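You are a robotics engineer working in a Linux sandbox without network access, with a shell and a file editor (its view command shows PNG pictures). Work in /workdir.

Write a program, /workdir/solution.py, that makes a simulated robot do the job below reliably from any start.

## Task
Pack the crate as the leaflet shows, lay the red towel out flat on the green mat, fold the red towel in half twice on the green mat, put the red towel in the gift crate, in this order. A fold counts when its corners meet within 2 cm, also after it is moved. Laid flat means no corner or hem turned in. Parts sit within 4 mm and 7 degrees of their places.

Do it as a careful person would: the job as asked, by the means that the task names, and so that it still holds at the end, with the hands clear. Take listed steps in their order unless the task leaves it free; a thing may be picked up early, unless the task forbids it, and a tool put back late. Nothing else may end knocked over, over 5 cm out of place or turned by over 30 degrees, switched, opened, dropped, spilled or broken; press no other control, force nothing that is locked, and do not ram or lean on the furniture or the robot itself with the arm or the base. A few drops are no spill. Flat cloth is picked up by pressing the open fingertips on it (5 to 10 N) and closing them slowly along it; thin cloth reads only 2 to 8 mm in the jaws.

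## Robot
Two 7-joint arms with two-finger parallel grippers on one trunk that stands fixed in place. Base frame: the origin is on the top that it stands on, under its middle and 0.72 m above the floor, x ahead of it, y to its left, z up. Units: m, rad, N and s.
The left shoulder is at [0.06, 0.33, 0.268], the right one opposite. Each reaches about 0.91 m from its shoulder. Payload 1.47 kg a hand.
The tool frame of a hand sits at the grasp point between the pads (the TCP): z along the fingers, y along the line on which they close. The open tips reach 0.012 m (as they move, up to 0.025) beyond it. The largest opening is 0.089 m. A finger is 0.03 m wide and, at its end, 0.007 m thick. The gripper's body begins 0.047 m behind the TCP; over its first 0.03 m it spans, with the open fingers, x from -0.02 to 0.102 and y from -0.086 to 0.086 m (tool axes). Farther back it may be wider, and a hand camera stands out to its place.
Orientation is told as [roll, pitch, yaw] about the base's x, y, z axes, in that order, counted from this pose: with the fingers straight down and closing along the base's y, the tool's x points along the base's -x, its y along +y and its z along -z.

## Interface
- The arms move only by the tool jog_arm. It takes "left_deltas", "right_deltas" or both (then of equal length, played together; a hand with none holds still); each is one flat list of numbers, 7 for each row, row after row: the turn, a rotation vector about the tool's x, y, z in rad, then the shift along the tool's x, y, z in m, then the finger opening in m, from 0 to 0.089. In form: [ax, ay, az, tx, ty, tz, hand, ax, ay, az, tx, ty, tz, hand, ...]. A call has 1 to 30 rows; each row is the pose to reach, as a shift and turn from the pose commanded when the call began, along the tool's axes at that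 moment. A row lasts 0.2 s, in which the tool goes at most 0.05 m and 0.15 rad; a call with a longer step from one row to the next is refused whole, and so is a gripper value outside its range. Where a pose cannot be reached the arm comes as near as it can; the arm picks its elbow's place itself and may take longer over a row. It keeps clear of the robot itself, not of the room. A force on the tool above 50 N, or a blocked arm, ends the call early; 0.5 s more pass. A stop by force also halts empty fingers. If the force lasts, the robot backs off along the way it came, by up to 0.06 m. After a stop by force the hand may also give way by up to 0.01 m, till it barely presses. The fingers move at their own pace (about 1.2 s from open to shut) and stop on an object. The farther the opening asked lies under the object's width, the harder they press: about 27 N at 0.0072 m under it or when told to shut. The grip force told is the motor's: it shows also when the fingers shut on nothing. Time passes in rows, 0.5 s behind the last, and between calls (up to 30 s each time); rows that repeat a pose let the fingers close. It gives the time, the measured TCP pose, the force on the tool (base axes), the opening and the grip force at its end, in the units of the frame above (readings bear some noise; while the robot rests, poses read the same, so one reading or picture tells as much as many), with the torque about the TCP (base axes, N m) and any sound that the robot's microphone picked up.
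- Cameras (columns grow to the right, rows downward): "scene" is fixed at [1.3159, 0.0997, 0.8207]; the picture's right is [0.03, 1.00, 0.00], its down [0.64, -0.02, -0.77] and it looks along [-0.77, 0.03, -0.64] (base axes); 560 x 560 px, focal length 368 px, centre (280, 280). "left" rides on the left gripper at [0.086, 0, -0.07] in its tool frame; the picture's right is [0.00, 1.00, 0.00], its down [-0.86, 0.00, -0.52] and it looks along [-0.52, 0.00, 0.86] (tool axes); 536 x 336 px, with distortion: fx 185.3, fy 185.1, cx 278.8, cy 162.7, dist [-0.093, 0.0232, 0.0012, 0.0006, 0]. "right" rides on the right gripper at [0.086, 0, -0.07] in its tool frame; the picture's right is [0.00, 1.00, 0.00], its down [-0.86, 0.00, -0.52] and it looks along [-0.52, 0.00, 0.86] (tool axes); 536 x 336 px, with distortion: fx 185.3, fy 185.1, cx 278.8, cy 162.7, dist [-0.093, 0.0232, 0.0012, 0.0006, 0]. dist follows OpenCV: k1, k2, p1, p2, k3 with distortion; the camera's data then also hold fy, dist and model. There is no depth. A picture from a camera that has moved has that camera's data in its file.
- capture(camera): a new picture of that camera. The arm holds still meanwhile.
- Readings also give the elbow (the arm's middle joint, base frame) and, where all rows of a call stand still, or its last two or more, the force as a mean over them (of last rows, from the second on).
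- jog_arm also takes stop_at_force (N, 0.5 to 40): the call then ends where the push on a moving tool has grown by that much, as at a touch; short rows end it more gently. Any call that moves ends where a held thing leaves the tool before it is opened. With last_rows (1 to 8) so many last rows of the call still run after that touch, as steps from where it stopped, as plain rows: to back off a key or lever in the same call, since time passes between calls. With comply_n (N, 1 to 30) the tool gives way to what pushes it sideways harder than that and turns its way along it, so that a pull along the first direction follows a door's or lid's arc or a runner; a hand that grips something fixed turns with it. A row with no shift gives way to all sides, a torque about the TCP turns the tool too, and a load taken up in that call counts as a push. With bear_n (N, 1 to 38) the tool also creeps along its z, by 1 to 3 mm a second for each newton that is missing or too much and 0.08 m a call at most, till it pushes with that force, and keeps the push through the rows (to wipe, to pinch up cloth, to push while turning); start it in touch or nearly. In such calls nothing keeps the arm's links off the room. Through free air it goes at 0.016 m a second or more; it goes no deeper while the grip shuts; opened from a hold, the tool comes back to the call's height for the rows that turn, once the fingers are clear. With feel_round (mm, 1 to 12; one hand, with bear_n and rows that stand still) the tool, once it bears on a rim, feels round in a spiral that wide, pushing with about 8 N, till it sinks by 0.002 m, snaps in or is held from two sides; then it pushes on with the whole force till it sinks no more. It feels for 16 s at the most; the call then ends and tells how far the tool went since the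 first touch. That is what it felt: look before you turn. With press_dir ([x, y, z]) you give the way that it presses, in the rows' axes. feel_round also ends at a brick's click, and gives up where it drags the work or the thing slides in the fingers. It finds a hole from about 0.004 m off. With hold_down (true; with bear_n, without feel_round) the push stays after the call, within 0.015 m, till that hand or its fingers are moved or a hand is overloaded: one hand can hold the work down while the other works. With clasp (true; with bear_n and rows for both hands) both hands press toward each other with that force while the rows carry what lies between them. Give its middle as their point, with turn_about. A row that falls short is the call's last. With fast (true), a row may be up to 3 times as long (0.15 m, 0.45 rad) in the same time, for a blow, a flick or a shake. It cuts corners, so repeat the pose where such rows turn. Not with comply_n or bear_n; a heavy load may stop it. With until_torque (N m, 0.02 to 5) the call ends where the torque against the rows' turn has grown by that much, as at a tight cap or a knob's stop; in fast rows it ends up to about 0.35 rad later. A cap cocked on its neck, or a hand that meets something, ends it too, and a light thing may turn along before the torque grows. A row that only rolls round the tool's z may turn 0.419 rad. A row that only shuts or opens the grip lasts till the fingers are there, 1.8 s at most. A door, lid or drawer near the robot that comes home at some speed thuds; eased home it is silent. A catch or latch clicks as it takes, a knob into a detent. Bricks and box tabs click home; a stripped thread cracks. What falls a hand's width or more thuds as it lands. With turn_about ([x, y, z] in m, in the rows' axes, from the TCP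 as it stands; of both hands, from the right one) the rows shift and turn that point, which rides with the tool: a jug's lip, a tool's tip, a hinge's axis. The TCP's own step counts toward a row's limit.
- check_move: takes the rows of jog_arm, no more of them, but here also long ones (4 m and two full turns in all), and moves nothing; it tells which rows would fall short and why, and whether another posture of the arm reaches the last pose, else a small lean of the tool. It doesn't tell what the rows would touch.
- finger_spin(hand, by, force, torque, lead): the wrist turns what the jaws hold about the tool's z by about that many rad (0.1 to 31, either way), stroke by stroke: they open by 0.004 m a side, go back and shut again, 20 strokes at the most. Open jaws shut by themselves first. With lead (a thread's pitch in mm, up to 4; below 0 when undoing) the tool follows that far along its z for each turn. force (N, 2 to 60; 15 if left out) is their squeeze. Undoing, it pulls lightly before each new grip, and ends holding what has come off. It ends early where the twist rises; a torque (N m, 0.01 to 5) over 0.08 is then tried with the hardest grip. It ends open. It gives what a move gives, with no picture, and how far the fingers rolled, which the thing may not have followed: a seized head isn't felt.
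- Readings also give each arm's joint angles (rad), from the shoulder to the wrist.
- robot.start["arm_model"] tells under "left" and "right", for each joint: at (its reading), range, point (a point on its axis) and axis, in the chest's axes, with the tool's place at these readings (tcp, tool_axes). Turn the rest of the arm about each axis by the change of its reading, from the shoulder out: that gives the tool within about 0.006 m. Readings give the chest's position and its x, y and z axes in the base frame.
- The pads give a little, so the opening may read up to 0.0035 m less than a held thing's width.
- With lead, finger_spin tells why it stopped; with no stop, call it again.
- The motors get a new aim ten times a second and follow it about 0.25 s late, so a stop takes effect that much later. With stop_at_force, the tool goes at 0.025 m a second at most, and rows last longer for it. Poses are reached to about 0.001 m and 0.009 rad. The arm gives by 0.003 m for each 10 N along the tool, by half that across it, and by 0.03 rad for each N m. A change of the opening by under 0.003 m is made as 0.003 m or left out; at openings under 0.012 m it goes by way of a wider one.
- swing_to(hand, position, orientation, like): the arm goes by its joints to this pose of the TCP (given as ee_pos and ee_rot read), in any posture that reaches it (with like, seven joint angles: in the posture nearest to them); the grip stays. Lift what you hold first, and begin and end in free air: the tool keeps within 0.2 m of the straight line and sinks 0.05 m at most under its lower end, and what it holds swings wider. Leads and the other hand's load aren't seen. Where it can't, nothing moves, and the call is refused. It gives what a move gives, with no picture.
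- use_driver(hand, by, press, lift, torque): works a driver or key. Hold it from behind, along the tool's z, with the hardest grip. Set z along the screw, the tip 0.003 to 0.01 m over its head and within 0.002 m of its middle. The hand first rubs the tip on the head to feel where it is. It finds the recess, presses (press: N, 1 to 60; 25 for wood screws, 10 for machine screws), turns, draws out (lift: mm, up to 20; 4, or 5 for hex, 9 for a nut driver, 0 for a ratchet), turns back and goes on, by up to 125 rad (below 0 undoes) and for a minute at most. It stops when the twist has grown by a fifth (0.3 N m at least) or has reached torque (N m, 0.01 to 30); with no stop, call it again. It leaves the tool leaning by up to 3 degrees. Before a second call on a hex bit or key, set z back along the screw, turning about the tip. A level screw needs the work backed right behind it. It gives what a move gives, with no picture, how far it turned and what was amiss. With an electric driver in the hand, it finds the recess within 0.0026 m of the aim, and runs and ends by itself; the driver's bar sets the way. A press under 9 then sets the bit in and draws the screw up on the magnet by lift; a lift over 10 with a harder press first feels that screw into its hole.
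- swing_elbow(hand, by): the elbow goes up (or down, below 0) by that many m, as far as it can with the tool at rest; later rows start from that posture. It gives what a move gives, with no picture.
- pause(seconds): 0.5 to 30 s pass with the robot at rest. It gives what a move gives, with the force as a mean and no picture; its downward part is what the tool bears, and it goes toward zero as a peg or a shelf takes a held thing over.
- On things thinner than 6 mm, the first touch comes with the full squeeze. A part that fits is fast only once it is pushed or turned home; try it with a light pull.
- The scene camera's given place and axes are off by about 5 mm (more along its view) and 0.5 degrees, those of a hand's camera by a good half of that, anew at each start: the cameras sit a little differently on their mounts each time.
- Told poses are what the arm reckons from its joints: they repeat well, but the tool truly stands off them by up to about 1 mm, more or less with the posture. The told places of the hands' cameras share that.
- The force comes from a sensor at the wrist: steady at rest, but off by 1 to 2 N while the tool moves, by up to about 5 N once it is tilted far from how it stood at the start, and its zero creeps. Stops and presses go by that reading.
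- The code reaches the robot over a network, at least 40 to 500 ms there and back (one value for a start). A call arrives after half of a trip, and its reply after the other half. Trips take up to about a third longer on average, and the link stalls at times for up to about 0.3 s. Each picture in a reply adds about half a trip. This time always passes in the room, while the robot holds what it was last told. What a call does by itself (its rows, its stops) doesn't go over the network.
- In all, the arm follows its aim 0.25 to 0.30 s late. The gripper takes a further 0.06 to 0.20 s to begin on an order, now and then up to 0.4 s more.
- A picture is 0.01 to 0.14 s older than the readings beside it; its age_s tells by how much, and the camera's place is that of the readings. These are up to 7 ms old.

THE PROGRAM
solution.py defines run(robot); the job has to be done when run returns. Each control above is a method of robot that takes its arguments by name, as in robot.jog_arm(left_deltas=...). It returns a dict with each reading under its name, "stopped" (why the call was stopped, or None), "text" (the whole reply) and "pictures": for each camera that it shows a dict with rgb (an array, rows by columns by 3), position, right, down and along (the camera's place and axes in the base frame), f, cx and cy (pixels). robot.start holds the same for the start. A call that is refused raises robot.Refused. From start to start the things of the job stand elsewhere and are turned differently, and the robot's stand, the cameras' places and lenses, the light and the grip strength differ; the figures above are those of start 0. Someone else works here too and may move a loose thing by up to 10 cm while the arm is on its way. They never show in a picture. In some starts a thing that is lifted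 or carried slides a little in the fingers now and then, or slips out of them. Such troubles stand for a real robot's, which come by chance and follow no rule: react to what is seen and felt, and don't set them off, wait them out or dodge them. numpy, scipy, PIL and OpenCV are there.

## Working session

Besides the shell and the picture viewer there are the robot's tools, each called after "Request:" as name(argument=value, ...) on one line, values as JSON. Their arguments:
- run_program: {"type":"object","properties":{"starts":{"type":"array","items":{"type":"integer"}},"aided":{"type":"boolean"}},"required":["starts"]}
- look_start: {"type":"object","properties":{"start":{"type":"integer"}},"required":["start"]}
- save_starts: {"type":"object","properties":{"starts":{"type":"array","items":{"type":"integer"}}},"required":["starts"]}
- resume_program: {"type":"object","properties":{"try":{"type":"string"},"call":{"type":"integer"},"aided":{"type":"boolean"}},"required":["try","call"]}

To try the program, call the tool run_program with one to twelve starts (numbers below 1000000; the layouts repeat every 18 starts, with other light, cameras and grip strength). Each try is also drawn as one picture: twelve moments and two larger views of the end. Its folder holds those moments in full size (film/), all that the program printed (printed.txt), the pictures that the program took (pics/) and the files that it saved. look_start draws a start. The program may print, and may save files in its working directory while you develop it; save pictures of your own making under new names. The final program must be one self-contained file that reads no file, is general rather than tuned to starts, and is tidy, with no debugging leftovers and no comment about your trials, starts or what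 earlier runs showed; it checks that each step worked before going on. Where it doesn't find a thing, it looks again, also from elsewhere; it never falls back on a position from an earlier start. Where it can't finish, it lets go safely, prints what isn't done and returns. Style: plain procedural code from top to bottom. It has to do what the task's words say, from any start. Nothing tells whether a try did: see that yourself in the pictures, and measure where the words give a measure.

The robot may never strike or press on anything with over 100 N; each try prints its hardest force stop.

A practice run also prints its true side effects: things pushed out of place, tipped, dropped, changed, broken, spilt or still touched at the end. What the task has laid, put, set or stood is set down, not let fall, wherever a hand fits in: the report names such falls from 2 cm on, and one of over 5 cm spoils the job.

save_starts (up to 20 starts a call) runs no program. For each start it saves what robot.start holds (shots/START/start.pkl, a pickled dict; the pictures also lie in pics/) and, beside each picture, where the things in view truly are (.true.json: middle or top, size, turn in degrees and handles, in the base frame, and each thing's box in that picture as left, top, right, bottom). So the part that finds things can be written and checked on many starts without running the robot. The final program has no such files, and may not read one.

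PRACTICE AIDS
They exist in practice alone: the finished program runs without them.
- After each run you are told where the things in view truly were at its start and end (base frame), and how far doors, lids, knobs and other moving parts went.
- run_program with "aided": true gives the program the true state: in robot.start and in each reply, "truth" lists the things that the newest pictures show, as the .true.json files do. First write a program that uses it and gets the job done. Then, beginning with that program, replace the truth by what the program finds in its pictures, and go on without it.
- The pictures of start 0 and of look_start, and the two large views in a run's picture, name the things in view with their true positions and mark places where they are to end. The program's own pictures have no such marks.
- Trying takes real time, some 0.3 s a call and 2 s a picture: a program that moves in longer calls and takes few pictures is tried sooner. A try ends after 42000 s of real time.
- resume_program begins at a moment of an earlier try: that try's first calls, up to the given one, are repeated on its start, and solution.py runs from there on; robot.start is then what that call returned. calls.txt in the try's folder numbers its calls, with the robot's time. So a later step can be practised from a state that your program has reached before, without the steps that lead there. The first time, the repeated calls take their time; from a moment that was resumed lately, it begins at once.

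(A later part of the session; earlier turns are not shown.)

```bash
cd /workdir; cat src/e_towel.py
```

```text
# ---------------------------------------------------------------- seeing the towel

TOWEL = np.array([0.395, 0.275])
MAP_CELL = 0.002
SHORT_HEM = 0.28     # hands that are less far apart than this hold no long hem
HANGING_END = 0.44   # the height at which the right hand takes the end of the hanging towel
NEAR_HEM = -0.113    # where the flat towel begins, across the mat from its middle


def way(u, v):
    """A level vector: u along the mat toward the robot's left, v across it away from the robot."""
    return u * along(state["mat"][2]) + v * along(state["mat"][2] - np.pi / 2)


def on_mat(u, v, z=0.0):
    return at_height(state["mat"], MAT_TOP + z) + way(u, v)


def disc(radius):
    return cv2.getStructuringElement(cv2.MORPH_ELLIPSE, (2 * radius + 1,) * 2)


def largest_part(mask):
    parts, count = ndimage.label(mask)
    return parts == 1 + np.argmax(np.bincount(parts.ravel(), minlength=2)[1:])


def cloth_on(picture, points):
    """Which points of a grid with 2 mm between them the towel covers, its white flowers included."""
    hue, saturation, value = np.moveaxis(picture["hsv"], -1, 0)
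    red = coloured(picture, "red") & picture["free"]
    pale = (saturation < 0.45) & (value > 0.55) & ~coloured(picture, "green") & picture["free"]
    red, pale = np.moveaxis(sample(np.dstack([red, pale]), project(picture, points)) > 0.5, -1, 0)
    red = cv2.morphologyEx(red.astype(np.uint8), cv2.MORPH_OPEN, disc(1))
    parts, count = ndimage.label(pale)
    flowers = pale & (np.bincount(parts.ravel()) < 200)[parts]
    cloth = cv2.morphologyEx(red | flowers, cv2.MORPH_CLOSE, disc(3))
    return ndimage.binary_fill_holes(largest_part(cloth & cv2.dilate(red, disc(7))))


def towel_map(centre):
    """A grid on the table and the towel's part of it, as the left hand sees it from above that place."""
    travel("left", *viewpoint(at_height(centre, 0.36), heading(way(0, -1)), 0.2), 0.2, OPEN)
    cells = grid(centre, 0.4, MAP_CELL) + (MAT_TOP + 0.002) * UP
    cloth = cloth_on(look("left"), cells)
    note("map", corners())
    return cells, cloth


def peaks(cells, cloth):
    """The sharp points of the towel's outline, sharpest first, each with the way into the cloth."""
    filled = cv2.filter2D(cloth * 1.0, -1, disc(13) / disc(13).sum())
    filled[~cloth] = 1
    sharp = (filled < 0.42) & (filled == ndimage.minimum_filter(filled, 21))
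    found = []
    for tip in cells[sharp][np.argsort(filled[sharp])]:
        near = cells[cloth & (np.linalg.norm(cells - tip, axis=-1) < 0.04)]
        found.append((tip, unit(near.mean(0) - tip)))
    return found


def frame_of(cells, cloth):
    """The middle of the least rectangle round the towel, its axes (near u and v) and its sides."""
    middle, sides, angle = cv2.minAreaRect(cells[cloth][:, :2].astype(np.float32))
    yaw = state["mat"][2] + wrap(np.radians(angle) - state["mat"][2], np.pi / 2)
    axes = np.array([along(yaw), along(yaw - np.pi / 2)])
    spread = cells[cloth] @ axes.T
    low, high = np.percentile(spread, [1.5, 98.5], axis=0)
    return at_height((low + high) / 2 @ axes, MAT_TOP), axes, (high - low) / 0.97


# ---------------------------------------------------------------- taking hold of it

PRESS = 7.0
RIDGE = 0.013           # how far the fingers close while they press
CORNER_DEPTH = 0.028    # of a pinch across a corner, from its tip
TIP_DEPTH = 0.018       # of a pinch along a corner's diagonal
NO_LEAN = np.zeros(3)


def tip_length(width):
    """How far the fingertips reach beyond the grasp point at an opening."""
    return np.interp(width, [0.015, 0.03, 0.045, 0.06, 0.075, OPEN], [0.025, 0.0247, 0.0235, 0.0212, 0.0172, 0.012])


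def reaching(hand, place, facing, lean=NO_LEAN, level=False):
    """Fingers down with the camera on the side of facing, tipped by lean and as the reach asks.

    With level, the reach does not lift one fingertip above the other.
    """
    out = facing if level else unit(at_height(place - shoulder(hand), 0))
    for more in sorted(np.arange(-1.3, 1.31, 0.05), key=abs):
        axes = tool_axes(heading(-facing), lean + more * out)
        body = min((place + axes @ [x, y, -0.047])[2] for x, y in ((0, 0.086), (0, -0.086), (0.102, 0)))
        if 0.22 < wrist_reach(hand, place, axes) < (0.7 if level else 0.66) and body > 0.015:
            return axes
    raise Trouble(f"the {hand} hand cannot reach the towel")


def can_pinch(hand, place):
    return 0.17 < norm((place - shoulder(hand))[:2]) < 0.72


def gather(hand, middle, facing, span, end=0.0, lean=NO_LEAN, drift=NO_LEAN):
    """Presses the open fingertips on the cloth to both sides of middle and closes them slowly to end.

    With drift, the way from one finger to the other, that other finger stays in place.
    """
    if not can_pinch(hand, middle):
        raise Trouble(f"the {hand} hand cannot reach the towel")
    axes = reaching(hand, at_height(middle, 0.03), facing, lean, level=True)

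    def row(width, z):
        tips = at_height(middle + (span - width) / 2 * drift, z)
        return tips - tip_length(width) * axes[:, 2], axes, width

    travel(hand, *row(span, 0.075)[:2], 0.12, span)
    descend(hand, tip_length(span) + 0.02, 3.0) or descend(hand, tip_length(span) - 0.008, 3.0, step=0.0015)
    widths = np.r_[[span] * 3, np.linspace(span, max(end, RIDGE), int(span / 0.006))[1:], max(end, RIDGE)]
    for _ in range(2):
        z = (aim(hand)[0] + tip_length(opening(hand)) * axes[:, 2])[2]
        play({hand: [row(width, z) for width in widths]}, bear_n=PRESS)
        if "left the tool" not in (state["now"]["stopped"] or ""):
            break
        widths = widths[(widths < opening(hand) - 0.003) | (widths == widths[-1])]
    rise(hand, aim(hand)[0][2] + 0.004)     # the table's drag would hold the fingers back
    set_fingers(hand, end)
    rise(hand, aim(hand)[0][2] + 0.01)
    note("gathered", hand, mm(middle), opening(hand), grip_force(hand), corners())


def holds_cloth(hand):
    return state["asked"][hand] == 0 and opening(hand) > 0.0004


def pinch(hand, middle, facing, span, **options):
    gather(hand, middle, facing, span, **options)
    if not holds_cloth(hand):
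        raise Trouble(f"the {hand} hand did not get hold of the towel")


def pinch_across(tip, inward, toward):
    """The left hand's fingers go down on both sides of a corner and sweep up all its layers."""
    pinch("left", tip + CORNER_DEPTH * inward, inward * np.sign(inward @ toward), OPEN)


def pinch_tip(hand, tip, inward, toward):
    """One finger pushes a corner's tip out against the other; the camera is on the side of toward."""
    side = np.cross(inward, UP)
    pinch(hand, tip + TIP_DEPTH * inward, side * np.sign(side @ toward), 0.055)


def carry(goals, step=0.03):
    """Moves hands that hold the towel together, in straight lines, to their (place, axes)."""
    count = max(len(line(aim(hand), goal, step)) for hand, goal in goals.items())
    stopped = play({hand: line(aim(hand), goal, count=count) for hand, goal in goals.items()})
    if stopped or not all(map(holds_cloth, goals)):
        raise Trouble("the towel could not be carried on")
    for hand in goals:
        raise_elbow(hand)


def hold_out(right, direction, length, step=0.03):
    """Carries the towel till the right hand is at right and the left one that far from it.

    A right hand that does not face the left one yet turns its camera away, to leave room between them.
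    """
    direction = unit(direction)
    left = right + length * direction
    facing = direction if aim("right")[1][:, 0] @ direction > 0.5 else -direction
    carry({"right": (right, reaching("right", right, facing)),
           "left": (left, reaching("left", left, -direction))}, step)


def tighten(longest):
    """Draws the hands apart till the towel pulls at them; gives the length of cloth between them."""
    right, direction = aim("right")[0], unit(aim("left")[0] - aim("right")[0])
    slack = (force("right") - force("left")) @ direction / 2
    for length in np.arange(norm(aim("left")[0] - right) + 0.008, longest, 0.008):
        carry({"left": (right + length * direction, aim("left")[1])})
        if (force("right") - force("left")) @ direction / 2 > slack + 1.0:
            note("taut", length, corners())
            return length - 0.01
    raise Trouble("the towel does not hang from both hands")


def let_go(hands=HANDS, width=0.04):
    play({hand: [(*aim(hand), width)] for hand in hands})
    play({hand: line(aim(hand), (aim(hand)[0] - 0.07 * aim(hand)[1][:, 2], aim(hand)[1]), count=3)
          for hand in hands})


def back_off(hand):
    """Takes a hand that leans toward its own base outward, to where it can stand upright."""
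    place, axes = aim(hand)
    out = at_height(place - shoulder(hand), 0)
    if norm(out) < 0.26:
        move(hand, at_height(shoulder(hand) + 0.26 * unit(out), max(place[2], 0.12)))


def put_down():
    """Lays whatever the hands still hold of the towel on the mat, and takes the right arm out of the way."""
    holding = [hand for hand in HANDS if holds_cloth(hand)]
    for hand in HANDS:
        if hand not in holding:
            let_go([hand])
            back_off(hand)
    if "right" not in holding:
        stand_by("right")
    elif "left" not in holding:
        stand_by("left")
    goals = {"left": on_mat(0.06, 0.04), "right": on_mat(-0.13, -0.04)}
    for z in (0.25, 0.07) if holding else ():
        paths = {}
        for hand in holding:
            place = at_height(goals[hand], z)
            facing = way(1 if hand == "right" and aim(hand)[1][:, 0] @ way(1, 0) > 0.5 else -1, 0)
            paths[hand] = line(aim(hand), (place, reaching(hand, place, facing)), count=25)
        play(paths)
    if holding:
        let_go(holding, 0.06)
        stand_by("right")


# ---------------------------------------------------------------- laying it flat

def pointing(hand):
    """The way that a hand points when it holds the towel in the air."""
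    return heading(state["hanging"] - shoulder(hand)) - (1.0 if hand == "left" else 0.0)


def level_hand(hand, lean=1.4):
    return tool_axes(pointing(hand) + np.pi, lean * along(pointing(hand)))


def hanging_tips(picture, top):
    """The towel's points that seem to hang farthest from top, taken to lie in the upright plane under it."""
    eye = camera(picture)[0]
    across = np.cross(UP, unit(at_height(top - eye, 0)))
    plane = (top + np.arange(-0.2, 0.2, MAP_CELL)[:, None] * across
             - np.arange(0, 0.65, MAP_CELL)[:, None, None] * UP)
    cloth = cloth_on(picture, plane)
    if cloth.sum() < 200 or plane[cloth][:, 2].max() < eye[2] - 0.05:
        return []
    farthest = plane[cloth][np.argmax(np.linalg.norm(plane[cloth] - top, axis=1))]
    return [farthest] + [tip for tip, _ in peaks(plane, cloth) if norm(tip - top) > norm(farthest - top) - 0.05]


def matched_point(pictures, seen):
    """Moves a point along the last picture's line of sight to where all show the same pattern round it."""
    eye = camera(pictures[-1])[0]
    offsets = grid((0, 0), 0.04, MAP_CELL).reshape(-1, 3)
    patch = seen + offsets[:, :1] * np.cross(UP, unit(seen - eye)) + offsets[:, 1:2] * UP
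    scales = np.arange(0.45, 1.55, 0.01)
    patches = eye + scales[:, None, None] * (patch - eye)
    reds = [sample(cv2.GaussianBlur(coloured(picture, "red") * 1.0, (0, 0), 2.5), project(picture, patches))
            for picture in pictures]
    weights = np.exp(-(offsets ** 2).sum(1) / (2 * 0.016 ** 2))
    unlike = sum((red - reds[-1]) ** 2 @ weights for red in reds[:-1])
    return eye + scales[np.argmin(unlike)] * (seen - eye)


def lowest_corner():
    """Lowers the hanging towel till its end is in front of the right hand, and finds that corner."""
    ahead, aside = along(pointing("right")), along(pointing("right") + np.pi / 2)
    view = at_height(state["hanging"], HANGING_END) - 0.17 * ahead
    travel("right", view, level_hand("right"), 0.0, OPEN)
    for _ in range(6):
        tips = hanging_tips(look("right"), pose("left")[0])
        down = tips[0][2] - HANGING_END if tips else 0.1
        if down < 0.03 or aim("left")[0][2] - down < HANGING_END + 0.18:
            break
        carry({"left": (aim("left")[0] - down * UP, aim("left")[1])}, step=0.015)
    top, pictures = pose("left")[0], []
    for side in (-0.05, 0.05, 0.0):
        move("right", view + side * aside)
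        pictures.append(look("right"))
    tips = hanging_tips(pictures[-1], top)
    if not tips:
        raise Trouble("the towel does not hang from the hand")
    return max((matched_point(pictures, tip) for tip in tips), key=lambda tip: norm(tip - top))


def take_lowest():
    """Takes the lowest corner of the towel that the left hand holds up; gives the length between."""
    tip = lowest_corner()
    length = norm(pose("left")[0] - tip)
    note("lowest", mm(tip), length, corners())
    grip = tip + 0.012 * UP
    lean = np.interp(grip[2], [0.33, 0.41, 0.5], [1.1, 1.4, 1.6])     # keeps the wrist above the leaflet
    move("right", grip - 0.09 * along(pointing("right")), level_hand("right", lean))
    move("right", grip, step=0.02)
    set_fingers("right", 0.0)
    if not holds_cloth("right"):
        raise Trouble("the hanging corner was missed")
    return length


def stretch_out(cells, cloth):
    """Lifts the towel by a tip, takes the corner that then hangs lowest, and lays it down between the two."""
    middle = cells[cloth].mean(0)
    tips = [peak for peak in peaks(cells, cloth) if can_pinch("left", peak[0] + CORNER_DEPTH * peak[1])]
    if not tips:
        raise Trouble("no corner of the towel is in reach")
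    tip, inward = max(tips, key=lambda peak: norm(peak[0] - middle) + state["chance"].normal() * 0.004)
    pinch_across(tip, inward, tip - shoulder("left"))
    travel("left", at_height(state["hanging"], 0.87), level_hand("left", 1.55), 0.5)
    state["now"] = state["robot"].pause(seconds=3.0)
    length = max(take_lowest() - 0.02, 0.18)
    hold_out(on_mat(-0.21, 0.08, 0.38), way(1, 0.5), length)
    length = tighten(min(length + 0.2, norm(TOWEL) + 0.02))
    hold_out(on_mat(-0.21, 0.08, 0.24), way(1, 0.5), length)
    hold_out(on_mat(-0.21, -0.11, 0.06), way(1, 0.2), length, step=0.02)
    let_go(["left"], 0.05)
    back_off("left")


def lift_hem():
    """Lifts the hem between the hands till the towel hangs from it; gives the length between them."""
    hem = at_height(aim("left")[0] - aim("right")[0], 0)
    carry({"right": (at_height(aim("right")[0], 0.2), aim("right")[1]),
           "left": (at_height(aim("left")[0] - 0.01 * unit(hem), 0.2), aim("left")[1])})
    hold_out(on_mat(-0.18, -0.03, 0.46), way(1, 0.4), max(norm(hem) - 0.01, 0.18))
    return tighten(TOWEL[0] + 0.04)


def take_outer_hem():
    """The left hand takes the end of the outermost hem from the right hand's corner: nothing lies over it."""
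    held = at_height(pose("right")[0], MAT_TOP)
    for _ in range(3):
        ends = [peak for peak in peaks(*towel_map(on_mat(-0.03, 0.06))) if 0.185 < norm(peak[0] - held) < 0.42]
        note("ends", mm(held), [mm(tip) for tip, _ in ends])
        if not ends or not holds_cloth("right"):
            break
        try:
            pinch_tip("left", *min(ends, key=lambda peak: unit(peak[0] - held) @ way(1, 0)), way(-1, -0.3))
        except Trouble:
            continue
        return lift_hem()
    raise Trouble("no corner of the towel lies free")


def take_hem(right, left):
    """Each hand takes one corner of a hem, given as its tip and the way into the cloth."""
    pinch_tip("left", *left, right[0] - left[0])
    pinch_tip("right", *right, left[0] - right[0])
    return lift_hem()


def lay_short(length):
    """Drags the towel down by a short hem, so that the long hem from the right hand's corner lies free."""
    for u, v, z, slant in ((-0.17, 0.15, 0.45, 0.0), (-0.17, 0.15, 0.36, 0.0), (-0.18, -0.03, 0.2, 0.1),
                           (-0.19, -0.14, 0.06, 0.7)):
        hold_out(on_mat(u, v, z), way(1, slant), length, step=0.02)
    let_go(["left"], 0.05)
    back_off("left")


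def open_up(cells, cloth):
    """Works a heap open, hem by hem, till the hands hold a long one; gives the length between them."""
    stretch_out(cells, cloth)
    for _ in range(3):
        length = take_outer_hem()
        if length > SHORT_HEM:
            return length
        lay_short(length)
    raise Trouble("no long hem came free")


def free_hem(cells, cloth):
    """The right and the left corner of a long hem that lies open on the far side, or None."""
    found = peaks(cells, cloth)
    if len(found) > 2 and cloth.sum() * MAP_CELL ** 2 > 0.5 * TOWEL.prod():
        right, left = (max(found, key=lambda peak: peak[0] @ way(side, 1)) for side in (-0.6, 0.6))
        note("hem", mm(right[0]), mm(left[0]), norm(left[0] - right[0]))
        if 0.31 < norm(left[0] - right[0]) < 0.41 and can_pinch("left", left[0] + TIP_DEPTH * left[1]):
            return right, left


def draw_nearer(cells, cloth, corner):
    """The right hand drags the towel toward itself till a far corner comes within its reach."""
    inner = cells[cv2.erode(cloth.astype(np.uint8), disc(14)) > 0]
    inner = inner[np.linalg.norm((inner - shoulder("right"))[:, :2], axis=1) < 0.69]
    if not len(inner):
        raise Trouble("the right hand cannot reach the towel")
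    place = inner[np.argmin(np.linalg.norm(inner - corner, axis=1))]
    stand_by("left")
    pinch("right", place, way(1, 0), 0.045)
    goal = on_mat(-0.15, -0.15, 0.04)
    carry({"right": (goal, reaching("right", goal, way(1, 0)))}, step=0.02)
    let_go(["right"])
    stand_by("right")


def lay_flat(length):
    """Drags the towel down on the mat by its long hem. The pinched tips end on its upper face."""
    for v, z, step in ((0.19, 0.34, 0.03), (0.19, 0.265, 0.02), (-0.02, 0.065, 0.02), (NEAR_HEM + 0.042, 0.035, 0.01)):
        hold_out(on_mat(-length / 2, v, z), way(1, 0), length, step)
    note(corners())
    let_go()
    back_off("left")
    stand_by("right")


def smooth_corner(hand, corner, inward):
    """Strokes a corner's tip outward with the shut fingers and pats it down."""
    side = np.cross(inward, UP)
    axes = reaching(hand, at_height(corner, 0.03), side * np.sign(side @ way(0, 1)))
    lowest = 0.007 * abs(axes[2, 1]) + 0.015 * abs(axes[2, 0])

    def above(depth, gap):
        return at_height(corner + depth * inward, MAT_TOP + lowest + gap) - tip_length(0) * axes[:, 2]

    travel(hand, above(0.13, 0.06), axes, 0.1, 0.0)
    move(hand, above(0.11, 0.005), step=0.015)
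    move(hand, above(0.006, 0.004), step=0.01)
    descend(hand, above(0, -0.008)[2], 3.0, step=0.001)
    move(hand, aim(hand)[0] - 0.06 * axes[:, 2])
    note("smoothed", hand, mm(corner), corners())


def smooth_near_corners(cells, cloth):
    middle, axes, _ = frame_of(cells, cloth)
    far = np.percentile(cells[cloth] @ axes[1], 98.5) + 0.004
    for hand, side in (("left", 1), ("right", -1)):
        corner = middle + side * TOWEL[0] / 2 * axes[0] + (far - TOWEL[1] - middle @ axes[1]) * axes[1]
        smooth_corner(hand, corner, unit(axes[1] - side * axes[0]))
        back_off(hand)
    stand_by("right")


def corner_gaps(cells, cloth):
    """How much is missing from each corner of the towel's outline: near left, near right, far left, far right."""
    middle, axes, sides = frame_of(cells, cloth)
    gaps = []
    for signs in np.array([[1, -1], [-1, -1], [1, 1], [-1, 1]]):
        out = signs * ((cells[cloth] - middle) @ axes.T) - sides / 2
        out = out[(out > -0.06).all(1)]
        gaps.append((out.max(0).sum() - out.sum(1).max()) / 2 ** 0.5 if len(out) else 1.0)
    return np.array(gaps)


def spread_out(cells, cloth, short):
    """Whether the towel lies on the mat as a rectangle that lacks no more than short of its length and width."""
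    middle, _, sides = frame_of(cells, cloth)
    full = cloth.sum() * MAP_CELL ** 2 / sides.prod()
    if full > 0.9: note("spread", mm(middle), sides, round(full, 3), corner_gaps(cells, cloth))
    return (sides > TOWEL - short).all() and full > 0.96 and norm(middle - on_mat(0, 0.02)) < 0.045


def lay_out():
    """Goes on spreading the towel till it lies flat; gives its map."""
    smoothed = 0
    for _ in range(8):
        try:
            cells, cloth = towel_map(on_mat(0, 0.03))
            if spread_out(cells, cloth, 0.009) and corner_gaps(cells, cloth).max() < 0.009:
                return cells, cloth
            if spread_out(cells, cloth, np.array([0.02, 0.06])) and smoothed < 2:
                smoothed += 1
                smooth_near_corners(cells, cloth)
                continue
            hem = free_hem(cells, cloth)
            if hem and not can_pinch("right", hem[0][0] + TIP_DEPTH * hem[0][1]):
                draw_nearer(cells, cloth, hem[0][0])
                continue
            smoothed = 0
            lay_flat(take_hem(*hem) if hem else open_up(cells, cloth))
        except Trouble as trouble:
            print("Once more:", trouble)
            note("TROUBLE", trouble, corners())
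            put_down()
    raise Trouble("the towel could not be laid flat")
```

```bash
cd /workdir; cat dev/h.py; cat src/b_vision.py
```

```text
"dev harness: builds the solution from src/ and logs each call"
import glob,time,numpy as np,pickle
np.set_printoptions(precision=4,suppress=True,linewidth=170)
LOG=[]
class Spy:
    def __init__(s,robot): s.r=robot; s.Refused=robot.Refused; s.start=robot.start; s.truth=robot.start.get('truth'); s.f=open('log.txt','a'); s.n=0
    def __getattr__(s,name):
        def call(**kw):
            t=time.time(); s.n+=1
            try: r=getattr(s.r,name)(**kw)
            except s.r.Refused as e:
                print(s.n,name,'REFUSED',e,file=s.f,flush=True); raise
            if 'truth' in r: s.truth=r['truth']
            if name=='capture': print(s.n,name,kw,file=s.f,flush=True); return r
            if name=='check_move': print(s.n,name,r['text'],file=s.f,flush=True); return r
            extra=[l for l in r['text'].split('\n') if not l.startswith(('time_s','left_','right_','chest','left joints','right joints'))]
            hs=[h for h in('left','right') if h+'_deltas' in kw or kw.get('hand')==h] or ['left','right']
            o={k:v for k,v in kw.items() if 'deltas' not in k and k not in('like','position','orientation','hand')}
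            for h in hs:
                print(f"{s.n} {name[:5]} t={r['time_s']} ({time.time()-t:.0f}) {h[0]} n={len(kw.get(h+'_deltas',[]))//7} p={r[h+'_ee_pos']} r={r[h+'_ee_rot']} F={r[h+'_force']} T={r[h+'_ft_torque']} w={r[h+'_gripper_width']} g={r[h+'_grip_force']} q={np.round(r[h+'_joint angles'],2).tolist()}",o or '',extra or '',file=s.f,flush=True)
            return r
        return call
    def note(s,*a): print('#',*a,file=s.f,flush=True)
def source(): return '\n\n'.join(open(f).read() for f in sorted(glob.glob('/workdir/src/*.py')))
exec(compile(source(),'src','exec'),globals())
def init(robot):
    spy=Spy(robot); st=robot.start
    state.update(robot=spy,now=st,aim={},places={},chance=np.random.default_rng(0),mount={h:np.zeros(6) for h in HANDS},gains={h:np.ones(3) for h in HANDS},asked={h:(min(OPEN,st[h+'_gripper_width']) if st[h+'_grip_force']<3 else 0.0) for h in HANDS},
        shoulder={'left':np.array([.06,.33,.268]),'right':np.array([.06,-.33,.268])})
    mod=pickle.load(open('/workdir/shots/0/start.pkl','rb'))['arm_model']
    state['sense']={h:np.sign(np.dot(mod[h]['axis'][6],mod[h]['tool_axes'][2])) for h in HANDS}
    return spy
def note(*a): state['robot'].note(*a)
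def thing(name): return [t for t in state['robot'].truth if t['name']==name]
s_=np.sqrt(.5); U=np.array([-s_,s_,0]); V=np.array([s_,s_,0]); MAT=np.array([0.29,0.368,0.003])
def M(u,v,z=0.): return MAT+u*U+v*V+z*UP
def toM(p): d=np.array(p)-MAT; return np.array([d@U,d@V,d[2]])
rad=np.radians
def corners():
    t=thing('red towel')
    return (' '.join('(%d,%d,%d)'%tuple(np.round(toM(c)*1e3)) for c in t[0]['own_corners']),t[0]['lies_open'],t[0]['top_z']) if t else None
def packed(robot):
    r=init(robot); state.update(pickle.load(open('/workdir/dev/state0.pkl','rb')))
    state['mat']=np.array([0.29,0.368,rad(135)]); state['hanging']=M(-0.15,0.05); return r
def shot(c='scene'):
    state['robot'].capture(camera=c); note('towel',corners())
def bare(robot):
    r=init(robot); state['mat']=np.array([0.29,0.368,rad(135)]); state['hanging']=M(-0.15,0.02)
    P=look_round({'right':[40]}); park('right'); P+=look_round({'left':[15]}); balance_colours(P); return r
def guarded(f):
    def run(robot):
        try: f(robot)
        except Exception as e:
            import traceback; note('FAILED',repr(e),[(x.name,x.lineno) for x in traceback.extract_tb(e.__traceback__)][1:5])
    return run

def mm(p): return '(%d,%d,%d)'%tuple(np.round(toM(p)*1e3))
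def stroke(hand,a,b,axes,gap):
    off=-0.025*axes[:,2]+(gap+0.007*abs(axes[2,1])+0.015*abs(axes[2,0]))*UP
    move(hand,a+off+0.05*UP,axes,0.0); move(hand,a+off,step=0.015)
    move(hand,b+off,step=0.01); move(hand,b+off-0.04*axes[:,2]); shot(hand)
def resumed(robot):
    r=packed(robot); state['mount']['left'][:]=0; state['gains']={h:np.ones(3) for h in HANDS}; return r
def tilt(axes,lean): return turn(np.cross(lean,UP))@axes
def ext(w): return np.interp(w,[0.015,0.03,0.045,0.06,0.075,0.089],[0.025,0.0247,0.0235,0.0212,0.0172,0.0121])
def spread():
    c=np.array(thing('red towel')[0]['own_corners']); return round(1e3*max(norm(a-b) for a in c for b in c))
def sweep(hand,middle,axes,span,end=0.0,shift=np.zeros(3),press=7):
    tips=lambda w,z: at_height(middle+(span-w)/2*shift,z)-ext(w)*axes[:,2]
    travel(hand,tips(span,0.03),axes,0.12,span); descend(hand,0.015,3,step=0.0015)
    z=(aim(hand)[0]+ext(span)*axes[:,2])[2]
    ws=np.r_[[span]*3,np.linspace(span,end,int((span-end)/0.005)+1)[1:],[end]*2]
    play({hand:[(tips(w,z),axes,w) for w in ws]},bear_n=press); note('swept',hand,opening(hand),force(hand),state['now'][hand+'_grip_force'])
    rise(hand,0.045)
def variant():
    "pops the next line of dev/queue.txt"
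    L=open('/workdir/dev/queue.txt').read().split('\n'); open('/workdir/dev/queue.txt','w').write('\n'.join(L[1:])); note('variant',L[0]); return L[0]

import os,re
START=int(re.findall(r'start(\d+)',os.getcwd())[-1]) if 'start' in os.getcwd() else -1
KEEP=('mount','gains','mat','crate','hanging')
def keep(): os.makedirs('/workdir/dev/cal',exist_ok=True); pickle.dump({k:state[k] for k in KEEP},open(f'/workdir/dev/cal/{START}.pkl','wb'))
def resumed(robot):
    r=init(robot); state.update(pickle.load(open(f'/workdir/dev/cal/{START}.pkl','rb'))); return r
def bare(robot):
    r=init(robot); P=survey(robot.start); measure_crate('left',spot_crate(P))
    state['mat']=fit([p for p in P if p['hand']=='left'],mat_outline(),'green',state['mat'],(4,2.5))[0]
    state['hanging']=on_mat(-0.15,0.02); note('mat',state['mat']); keep(); state['P']=P; return r
# ---------------------------------------------------------------- pictures

# Each colour: its range of hue in degrees, its least saturation, and weights on red, green and
# blue that make it stand out from the table.
COLOURS = {
    "wood": ((24, 44), 0.36, (1.0, 0.0, 0.0)),
    "green": ((105, 175), 0.12, (-1.0, 1.0, 0.0)),
    "blue": ((190, 240), 0.1, (-1.0, 0.0, 1.0)),
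    "yellow": ((38, 62), 0.48, (0.0, 1.0, -1.2)),
    "pink": ((325, 360), 0.11, (1.0, -1.0, 0.0)),
    "purple": ((255, 310), 0.1, (0.0, -1.0, 1.0)),
    "white": ((0, 360), 0.0, (0.0, 0.0, 0.7)),
    "red": ((342, 376), 0.45, (1.0, -1.0, 0.0)),
}


def prepared(picture, hand):
    rgb = (np.asarray(picture["rgb"]) * state["gains"][hand]).astype(np.float32)
    hsv = cv2.cvtColor(cv2.GaussianBlur(rgb, (0, 0), 0.7) / 255, cv2.COLOR_RGB2HSV)
    fingers = (hsv[..., 2] < 0.27) & (hsv[..., 1] * hsv[..., 2] < 0.075)
    fingers[:172] = False
    fingers[274:] = True
    fingers = cv2.morphologyEx(fingers.astype(np.uint8), cv2.MORPH_OPEN, np.ones((3, 3)))
    return {"hand": hand, "raw": picture, "rgb": rgb, "hsv": hsv,
            "free": cv2.dilate(fingers, np.ones((7, 7))) == 0,
            "told": (np.array(picture["position"]),
                     np.array([picture["right"], picture["down"], picture["along"]]).T),
            "focal": np.array([picture["f"], picture.get("fy", picture["f"])]),
            "centre": np.array([picture["cx"], picture["cy"]]), "dist": np.array(picture["dist"])}


def look(hand):
    return prepared(state["robot"].capture(camera=hand)["pictures"][hand], hand)


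def viewpoint(eye, yaw, tilt):
    """The pose that puts the camera at eye, with the fingers tipped by tilt toward its side."""
    axes = tool_axes(yaw, -tilt * along(yaw))
    return eye - axes @ CAMERA_AT, axes


def camera(picture):
    """The camera's place and axes, corrected for how it really sits on its mount."""
    (place, axes), mount = picture["told"], state["mount"][picture["hand"]]
    return place + axes @ mount[:3], axes @ turn(mount[3:])


def project(picture, points):
    place, axes = camera(picture)
    seen = (points - place) @ axes
    x, y = (seen[..., k] / np.maximum(seen[..., 2], 1e-3) for k in (0, 1))
    k1, k2, p1, p2, k3 = picture["dist"]
    r2 = x * x + y * y
    gain = 1 + r2 * (k1 + r2 * (k2 + r2 * k3))
    bent = np.stack([x * gain + 2 * p1 * x * y + p2 * (r2 + 2 * x * x),
                     y * gain + 2 * p2 * x * y + p1 * (r2 + 2 * y * y)], -1)
    return np.clip(picture["centre"] + picture["focal"] * bent, -5000, 5000)


def sample(image, pixels, border=cv2.BORDER_CONSTANT):
    flat = pixels.reshape(len(pixels), -1, 2).astype(np.float32)
    values = cv2.remap(image.astype(np.float32), flat, None, cv2.INTER_LINEAR, borderMode=border)
    return values.reshape(pixels.shape[:-1] + image.shape[2:])


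def coloured(picture, colour):
    (low, high), least, _ = COLOURS[colour]
    hue, saturation, value = np.moveaxis(picture["hsv"], -1, 0)
    return ((hue - low) % 360 < high - low) & (saturation > least) & (value > 0.18)


def contrast(picture, colour):
    return picture["rgb"] @ np.array(COLOURS[colour][2], np.float32)


# ---------------------------------------------------------------- a rough search from above

CELL = 0.005


def grid(centre, reach, cell=CELL):
    steps = np.arange(-reach, reach + cell / 2, cell)
    return np.stack([*np.meshgrid(centre[0] + steps, centre[1] + steps, indexing="ij"),
                     np.zeros((len(steps), len(steps)))], -1)


def votes(pictures, colour, heights, cells, ignore=None):
    """For each cell, the share of the views that show the colour at these heights above it."""
    hits, views = 0.0, 0.0
    for picture in pictures:
        free = picture["free"] & ~ignore(picture) if ignore else picture["free"]
        layers = np.dstack([coloured(picture, colour) & free, free])
        for z in heights:
            seen = sample(layers, project(picture, cells + z * UP))
            hits, views = hits + seen[..., 0], views + seen[..., 1]
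    return hits / np.maximum(views, 1.3 * len(heights))


def search(layer, cells, size, yaws, count=1, margin=0.006):
    """The best (score, [x, y, yaw]) of a rectangle, or of a disc, that is full inside and empty around."""
    offsets = grid((0, 0), norm(size) / 2 + 0.035)
    scores = []
    for yaw in yaws:
        local = offsets @ turn(yaw * UP)
        beyond = (np.max(np.abs(local[..., :2]) - np.array(size) / 2, -1) if len(size) == 2
                  else np.linalg.norm(local, axis=-1) - size[0] / 2)
        inside, around = beyond < 0.002, (beyond > margin) & (beyond < margin + 0.014)
        kernels = [inside / inside.sum() - side / side.sum()
                   for side in (around & (local[..., 1] > 0), around & (local[..., 1] < 0))]
        scores.append(np.min([cv2.filter2D(layer.astype(float), -1, kernel) for kernel in kernels], 0))
    best, which = np.max(scores, 0), np.argmax(scores, 0)
    found = []
    for _ in range(count):
        index = np.unravel_index(np.argmax(best), best.shape)
        found.append((best[index], np.r_[cells[index][:2], yaws[which[index]]]))
        best[np.linalg.norm(cells - cells[index], axis=-1) < 0.045] = -1
    return found


# ---------------------------------------------------------------- fitting outlines to pictures

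def edge(start, end, face, other, spacing, least=1):
    """Samples (point, half length, face normal, face normal) of the edge between two faces."""
    start, end = np.array(start, float), np.array(end, float)
    count = max(least, round(norm(end - start) / spacing))
    step = (end - start) / count
    return [(start + (k + 0.5) * step, 0.35 * step, face, other) for k in range(count)]


def prism(corners, low, high, spacing):
    """The edges of an upright convex solid; its corners go round counter-clockwise."""
    corners = [at_height(corner, 0) for corner in corners]
    edges, least = [], 4 if len(corners) == 4 else 1
    for before, a, b in zip(corners[-1:] + corners, corners, corners[1:] + corners):
        side, last_side = unit(np.cross(b - a, UP)), unit(np.cross(a - before, UP))
        edges += edge(a + high * UP, b + high * UP, UP, side, spacing, least)
        edges += edge(a + low * UP, b + low * UP, -UP, side, spacing, least)
        edges += edge(a + low * UP, a + high * UP, side, last_side, spacing)
    return np.array(edges)


def rectangle(length, width):
    return [np.array([x * length, y * width]) / 2 for x, y in ((1, 1), (-1, 1), (-1, -1), (1, -1))]


def level_frame(place):
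    return at_height(place, 0), turn(place[2] * UP)


def find_edges(picture, outline, frame, colour, reach):
    """Which samples of the outline are in view and found, and where and across what they lie."""
    origin, axes = frame
    points, half, face, other = (outline[:, k] @ axes.T for k in range(4))
    points = points + origin
    sight = camera(picture)[0] - points
    on_outline = (((sight * face).sum(1) > 0) != ((sight * other).sum(1) > 0)) | (face == other).all(1)
    pixels = project(picture, points)
    tangent = project(picture, points + half) - pixels
    normal = tangent[:, ::-1] * [-1, 1] / (np.linalg.norm(tangent, axis=1, keepdims=True) + 1e-9)
    outward = project(picture, points + 1e-4 * (face + other)) - pixels
    normal *= np.sign((normal * outward).sum(1, keepdims=True))
    across = np.arange(-reach - 1.5, reach + 1.6, 0.25)
    patch = (pixels[:, None, None] + across[:, None, None] * normal[:, None, None]
             + np.linspace(-1, 1, 5)[:, None] * tangent[:, None, None])
    profile = sample(contrast(picture, colour), patch, cv2.BORDER_REPLICATE).mean(2)
    fall = -4 * ndimage.gaussian_filter1d(profile, 2.5, axis=1, order=1)
    peak = np.argmax(fall[:, 6:-6], 1) + 6
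    a, b, c = (fall[np.arange(len(peak)), peak + k] for k in (-1, 0, 1))
    offset = across[peak] + 0.125 * np.clip((a - c) / np.minimum(a - 2 * b + c, -1e-6), -2, 2)
    in_view = on_outline & (sample(picture["free"], pixels[:, None] + [[-3, -3], [3, 3]]).min(1) > 0.9)
    found = in_view & (b >= np.maximum(a, c)) & (b > 3.5)
    return in_view, found, pixels + offset[:, None] * normal, normal, np.minimum(b / 14, 1)


def fit(pictures, outline, colour, guess, reaches=(4, 2.5, 1.5), frame=level_frame, calibrate=False):
    """Moves a guess till the outline lies on the pictures' edges; also gives the share that does.

    With calibrate, the seat of the camera on its mount is found along with it.
    """
    hand, count = pictures[0]["hand"], len(guess)
    values = np.r_[guess, state["mount"][hand] if calibrate else []]
    stiffness = np.r_[[150.0, 150.0, 15.0][:count], [100.0] * 3, [60.0] * 3][:len(values)]

    def misses(trial, edges, expected=None):
        if calibrate:
            state["mount"][hand] = trial[count:].copy()
        origin, axes = frame(trial[:count])
        gaps = [((project(picture, origin + outline[found, 0] @ axes.T) - pixels[found])
                 * normal[found]).sum(1) * (1 if expected is None else weight[found])
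                for picture, (_, found, pixels, normal, weight) in zip(pictures, edges)]
        return np.concatenate(gaps if expected is None else gaps + [(trial - expected) * stiffness])

    for reach in reaches:
        edges = [find_edges(picture, outline, frame(values[:count]), colour, reach)
                 for picture in pictures]
        expected = np.r_[values[:count], np.zeros(6)][:len(values)]
        values = least_squares(misses, values, args=(edges, expected), loss="soft_l1",
                               f_scale=0.15 * reach, x_scale=1e-3, max_nfev=12).x
        gaps = misses(values, edges)
    in_view = sum(seen[0].sum() for seen in edges)
    return values[:count], (np.abs(gaps) < 0.6 * reaches[-1]).sum() / max(in_view, 8)


def best_fit(pictures, outline, colour, guesses, reaches=(4, 2.5, 1.5)):
    return max((fit(pictures, outline, colour, guess, reaches) for guess in guesses),
               key=lambda result: result[1])
```

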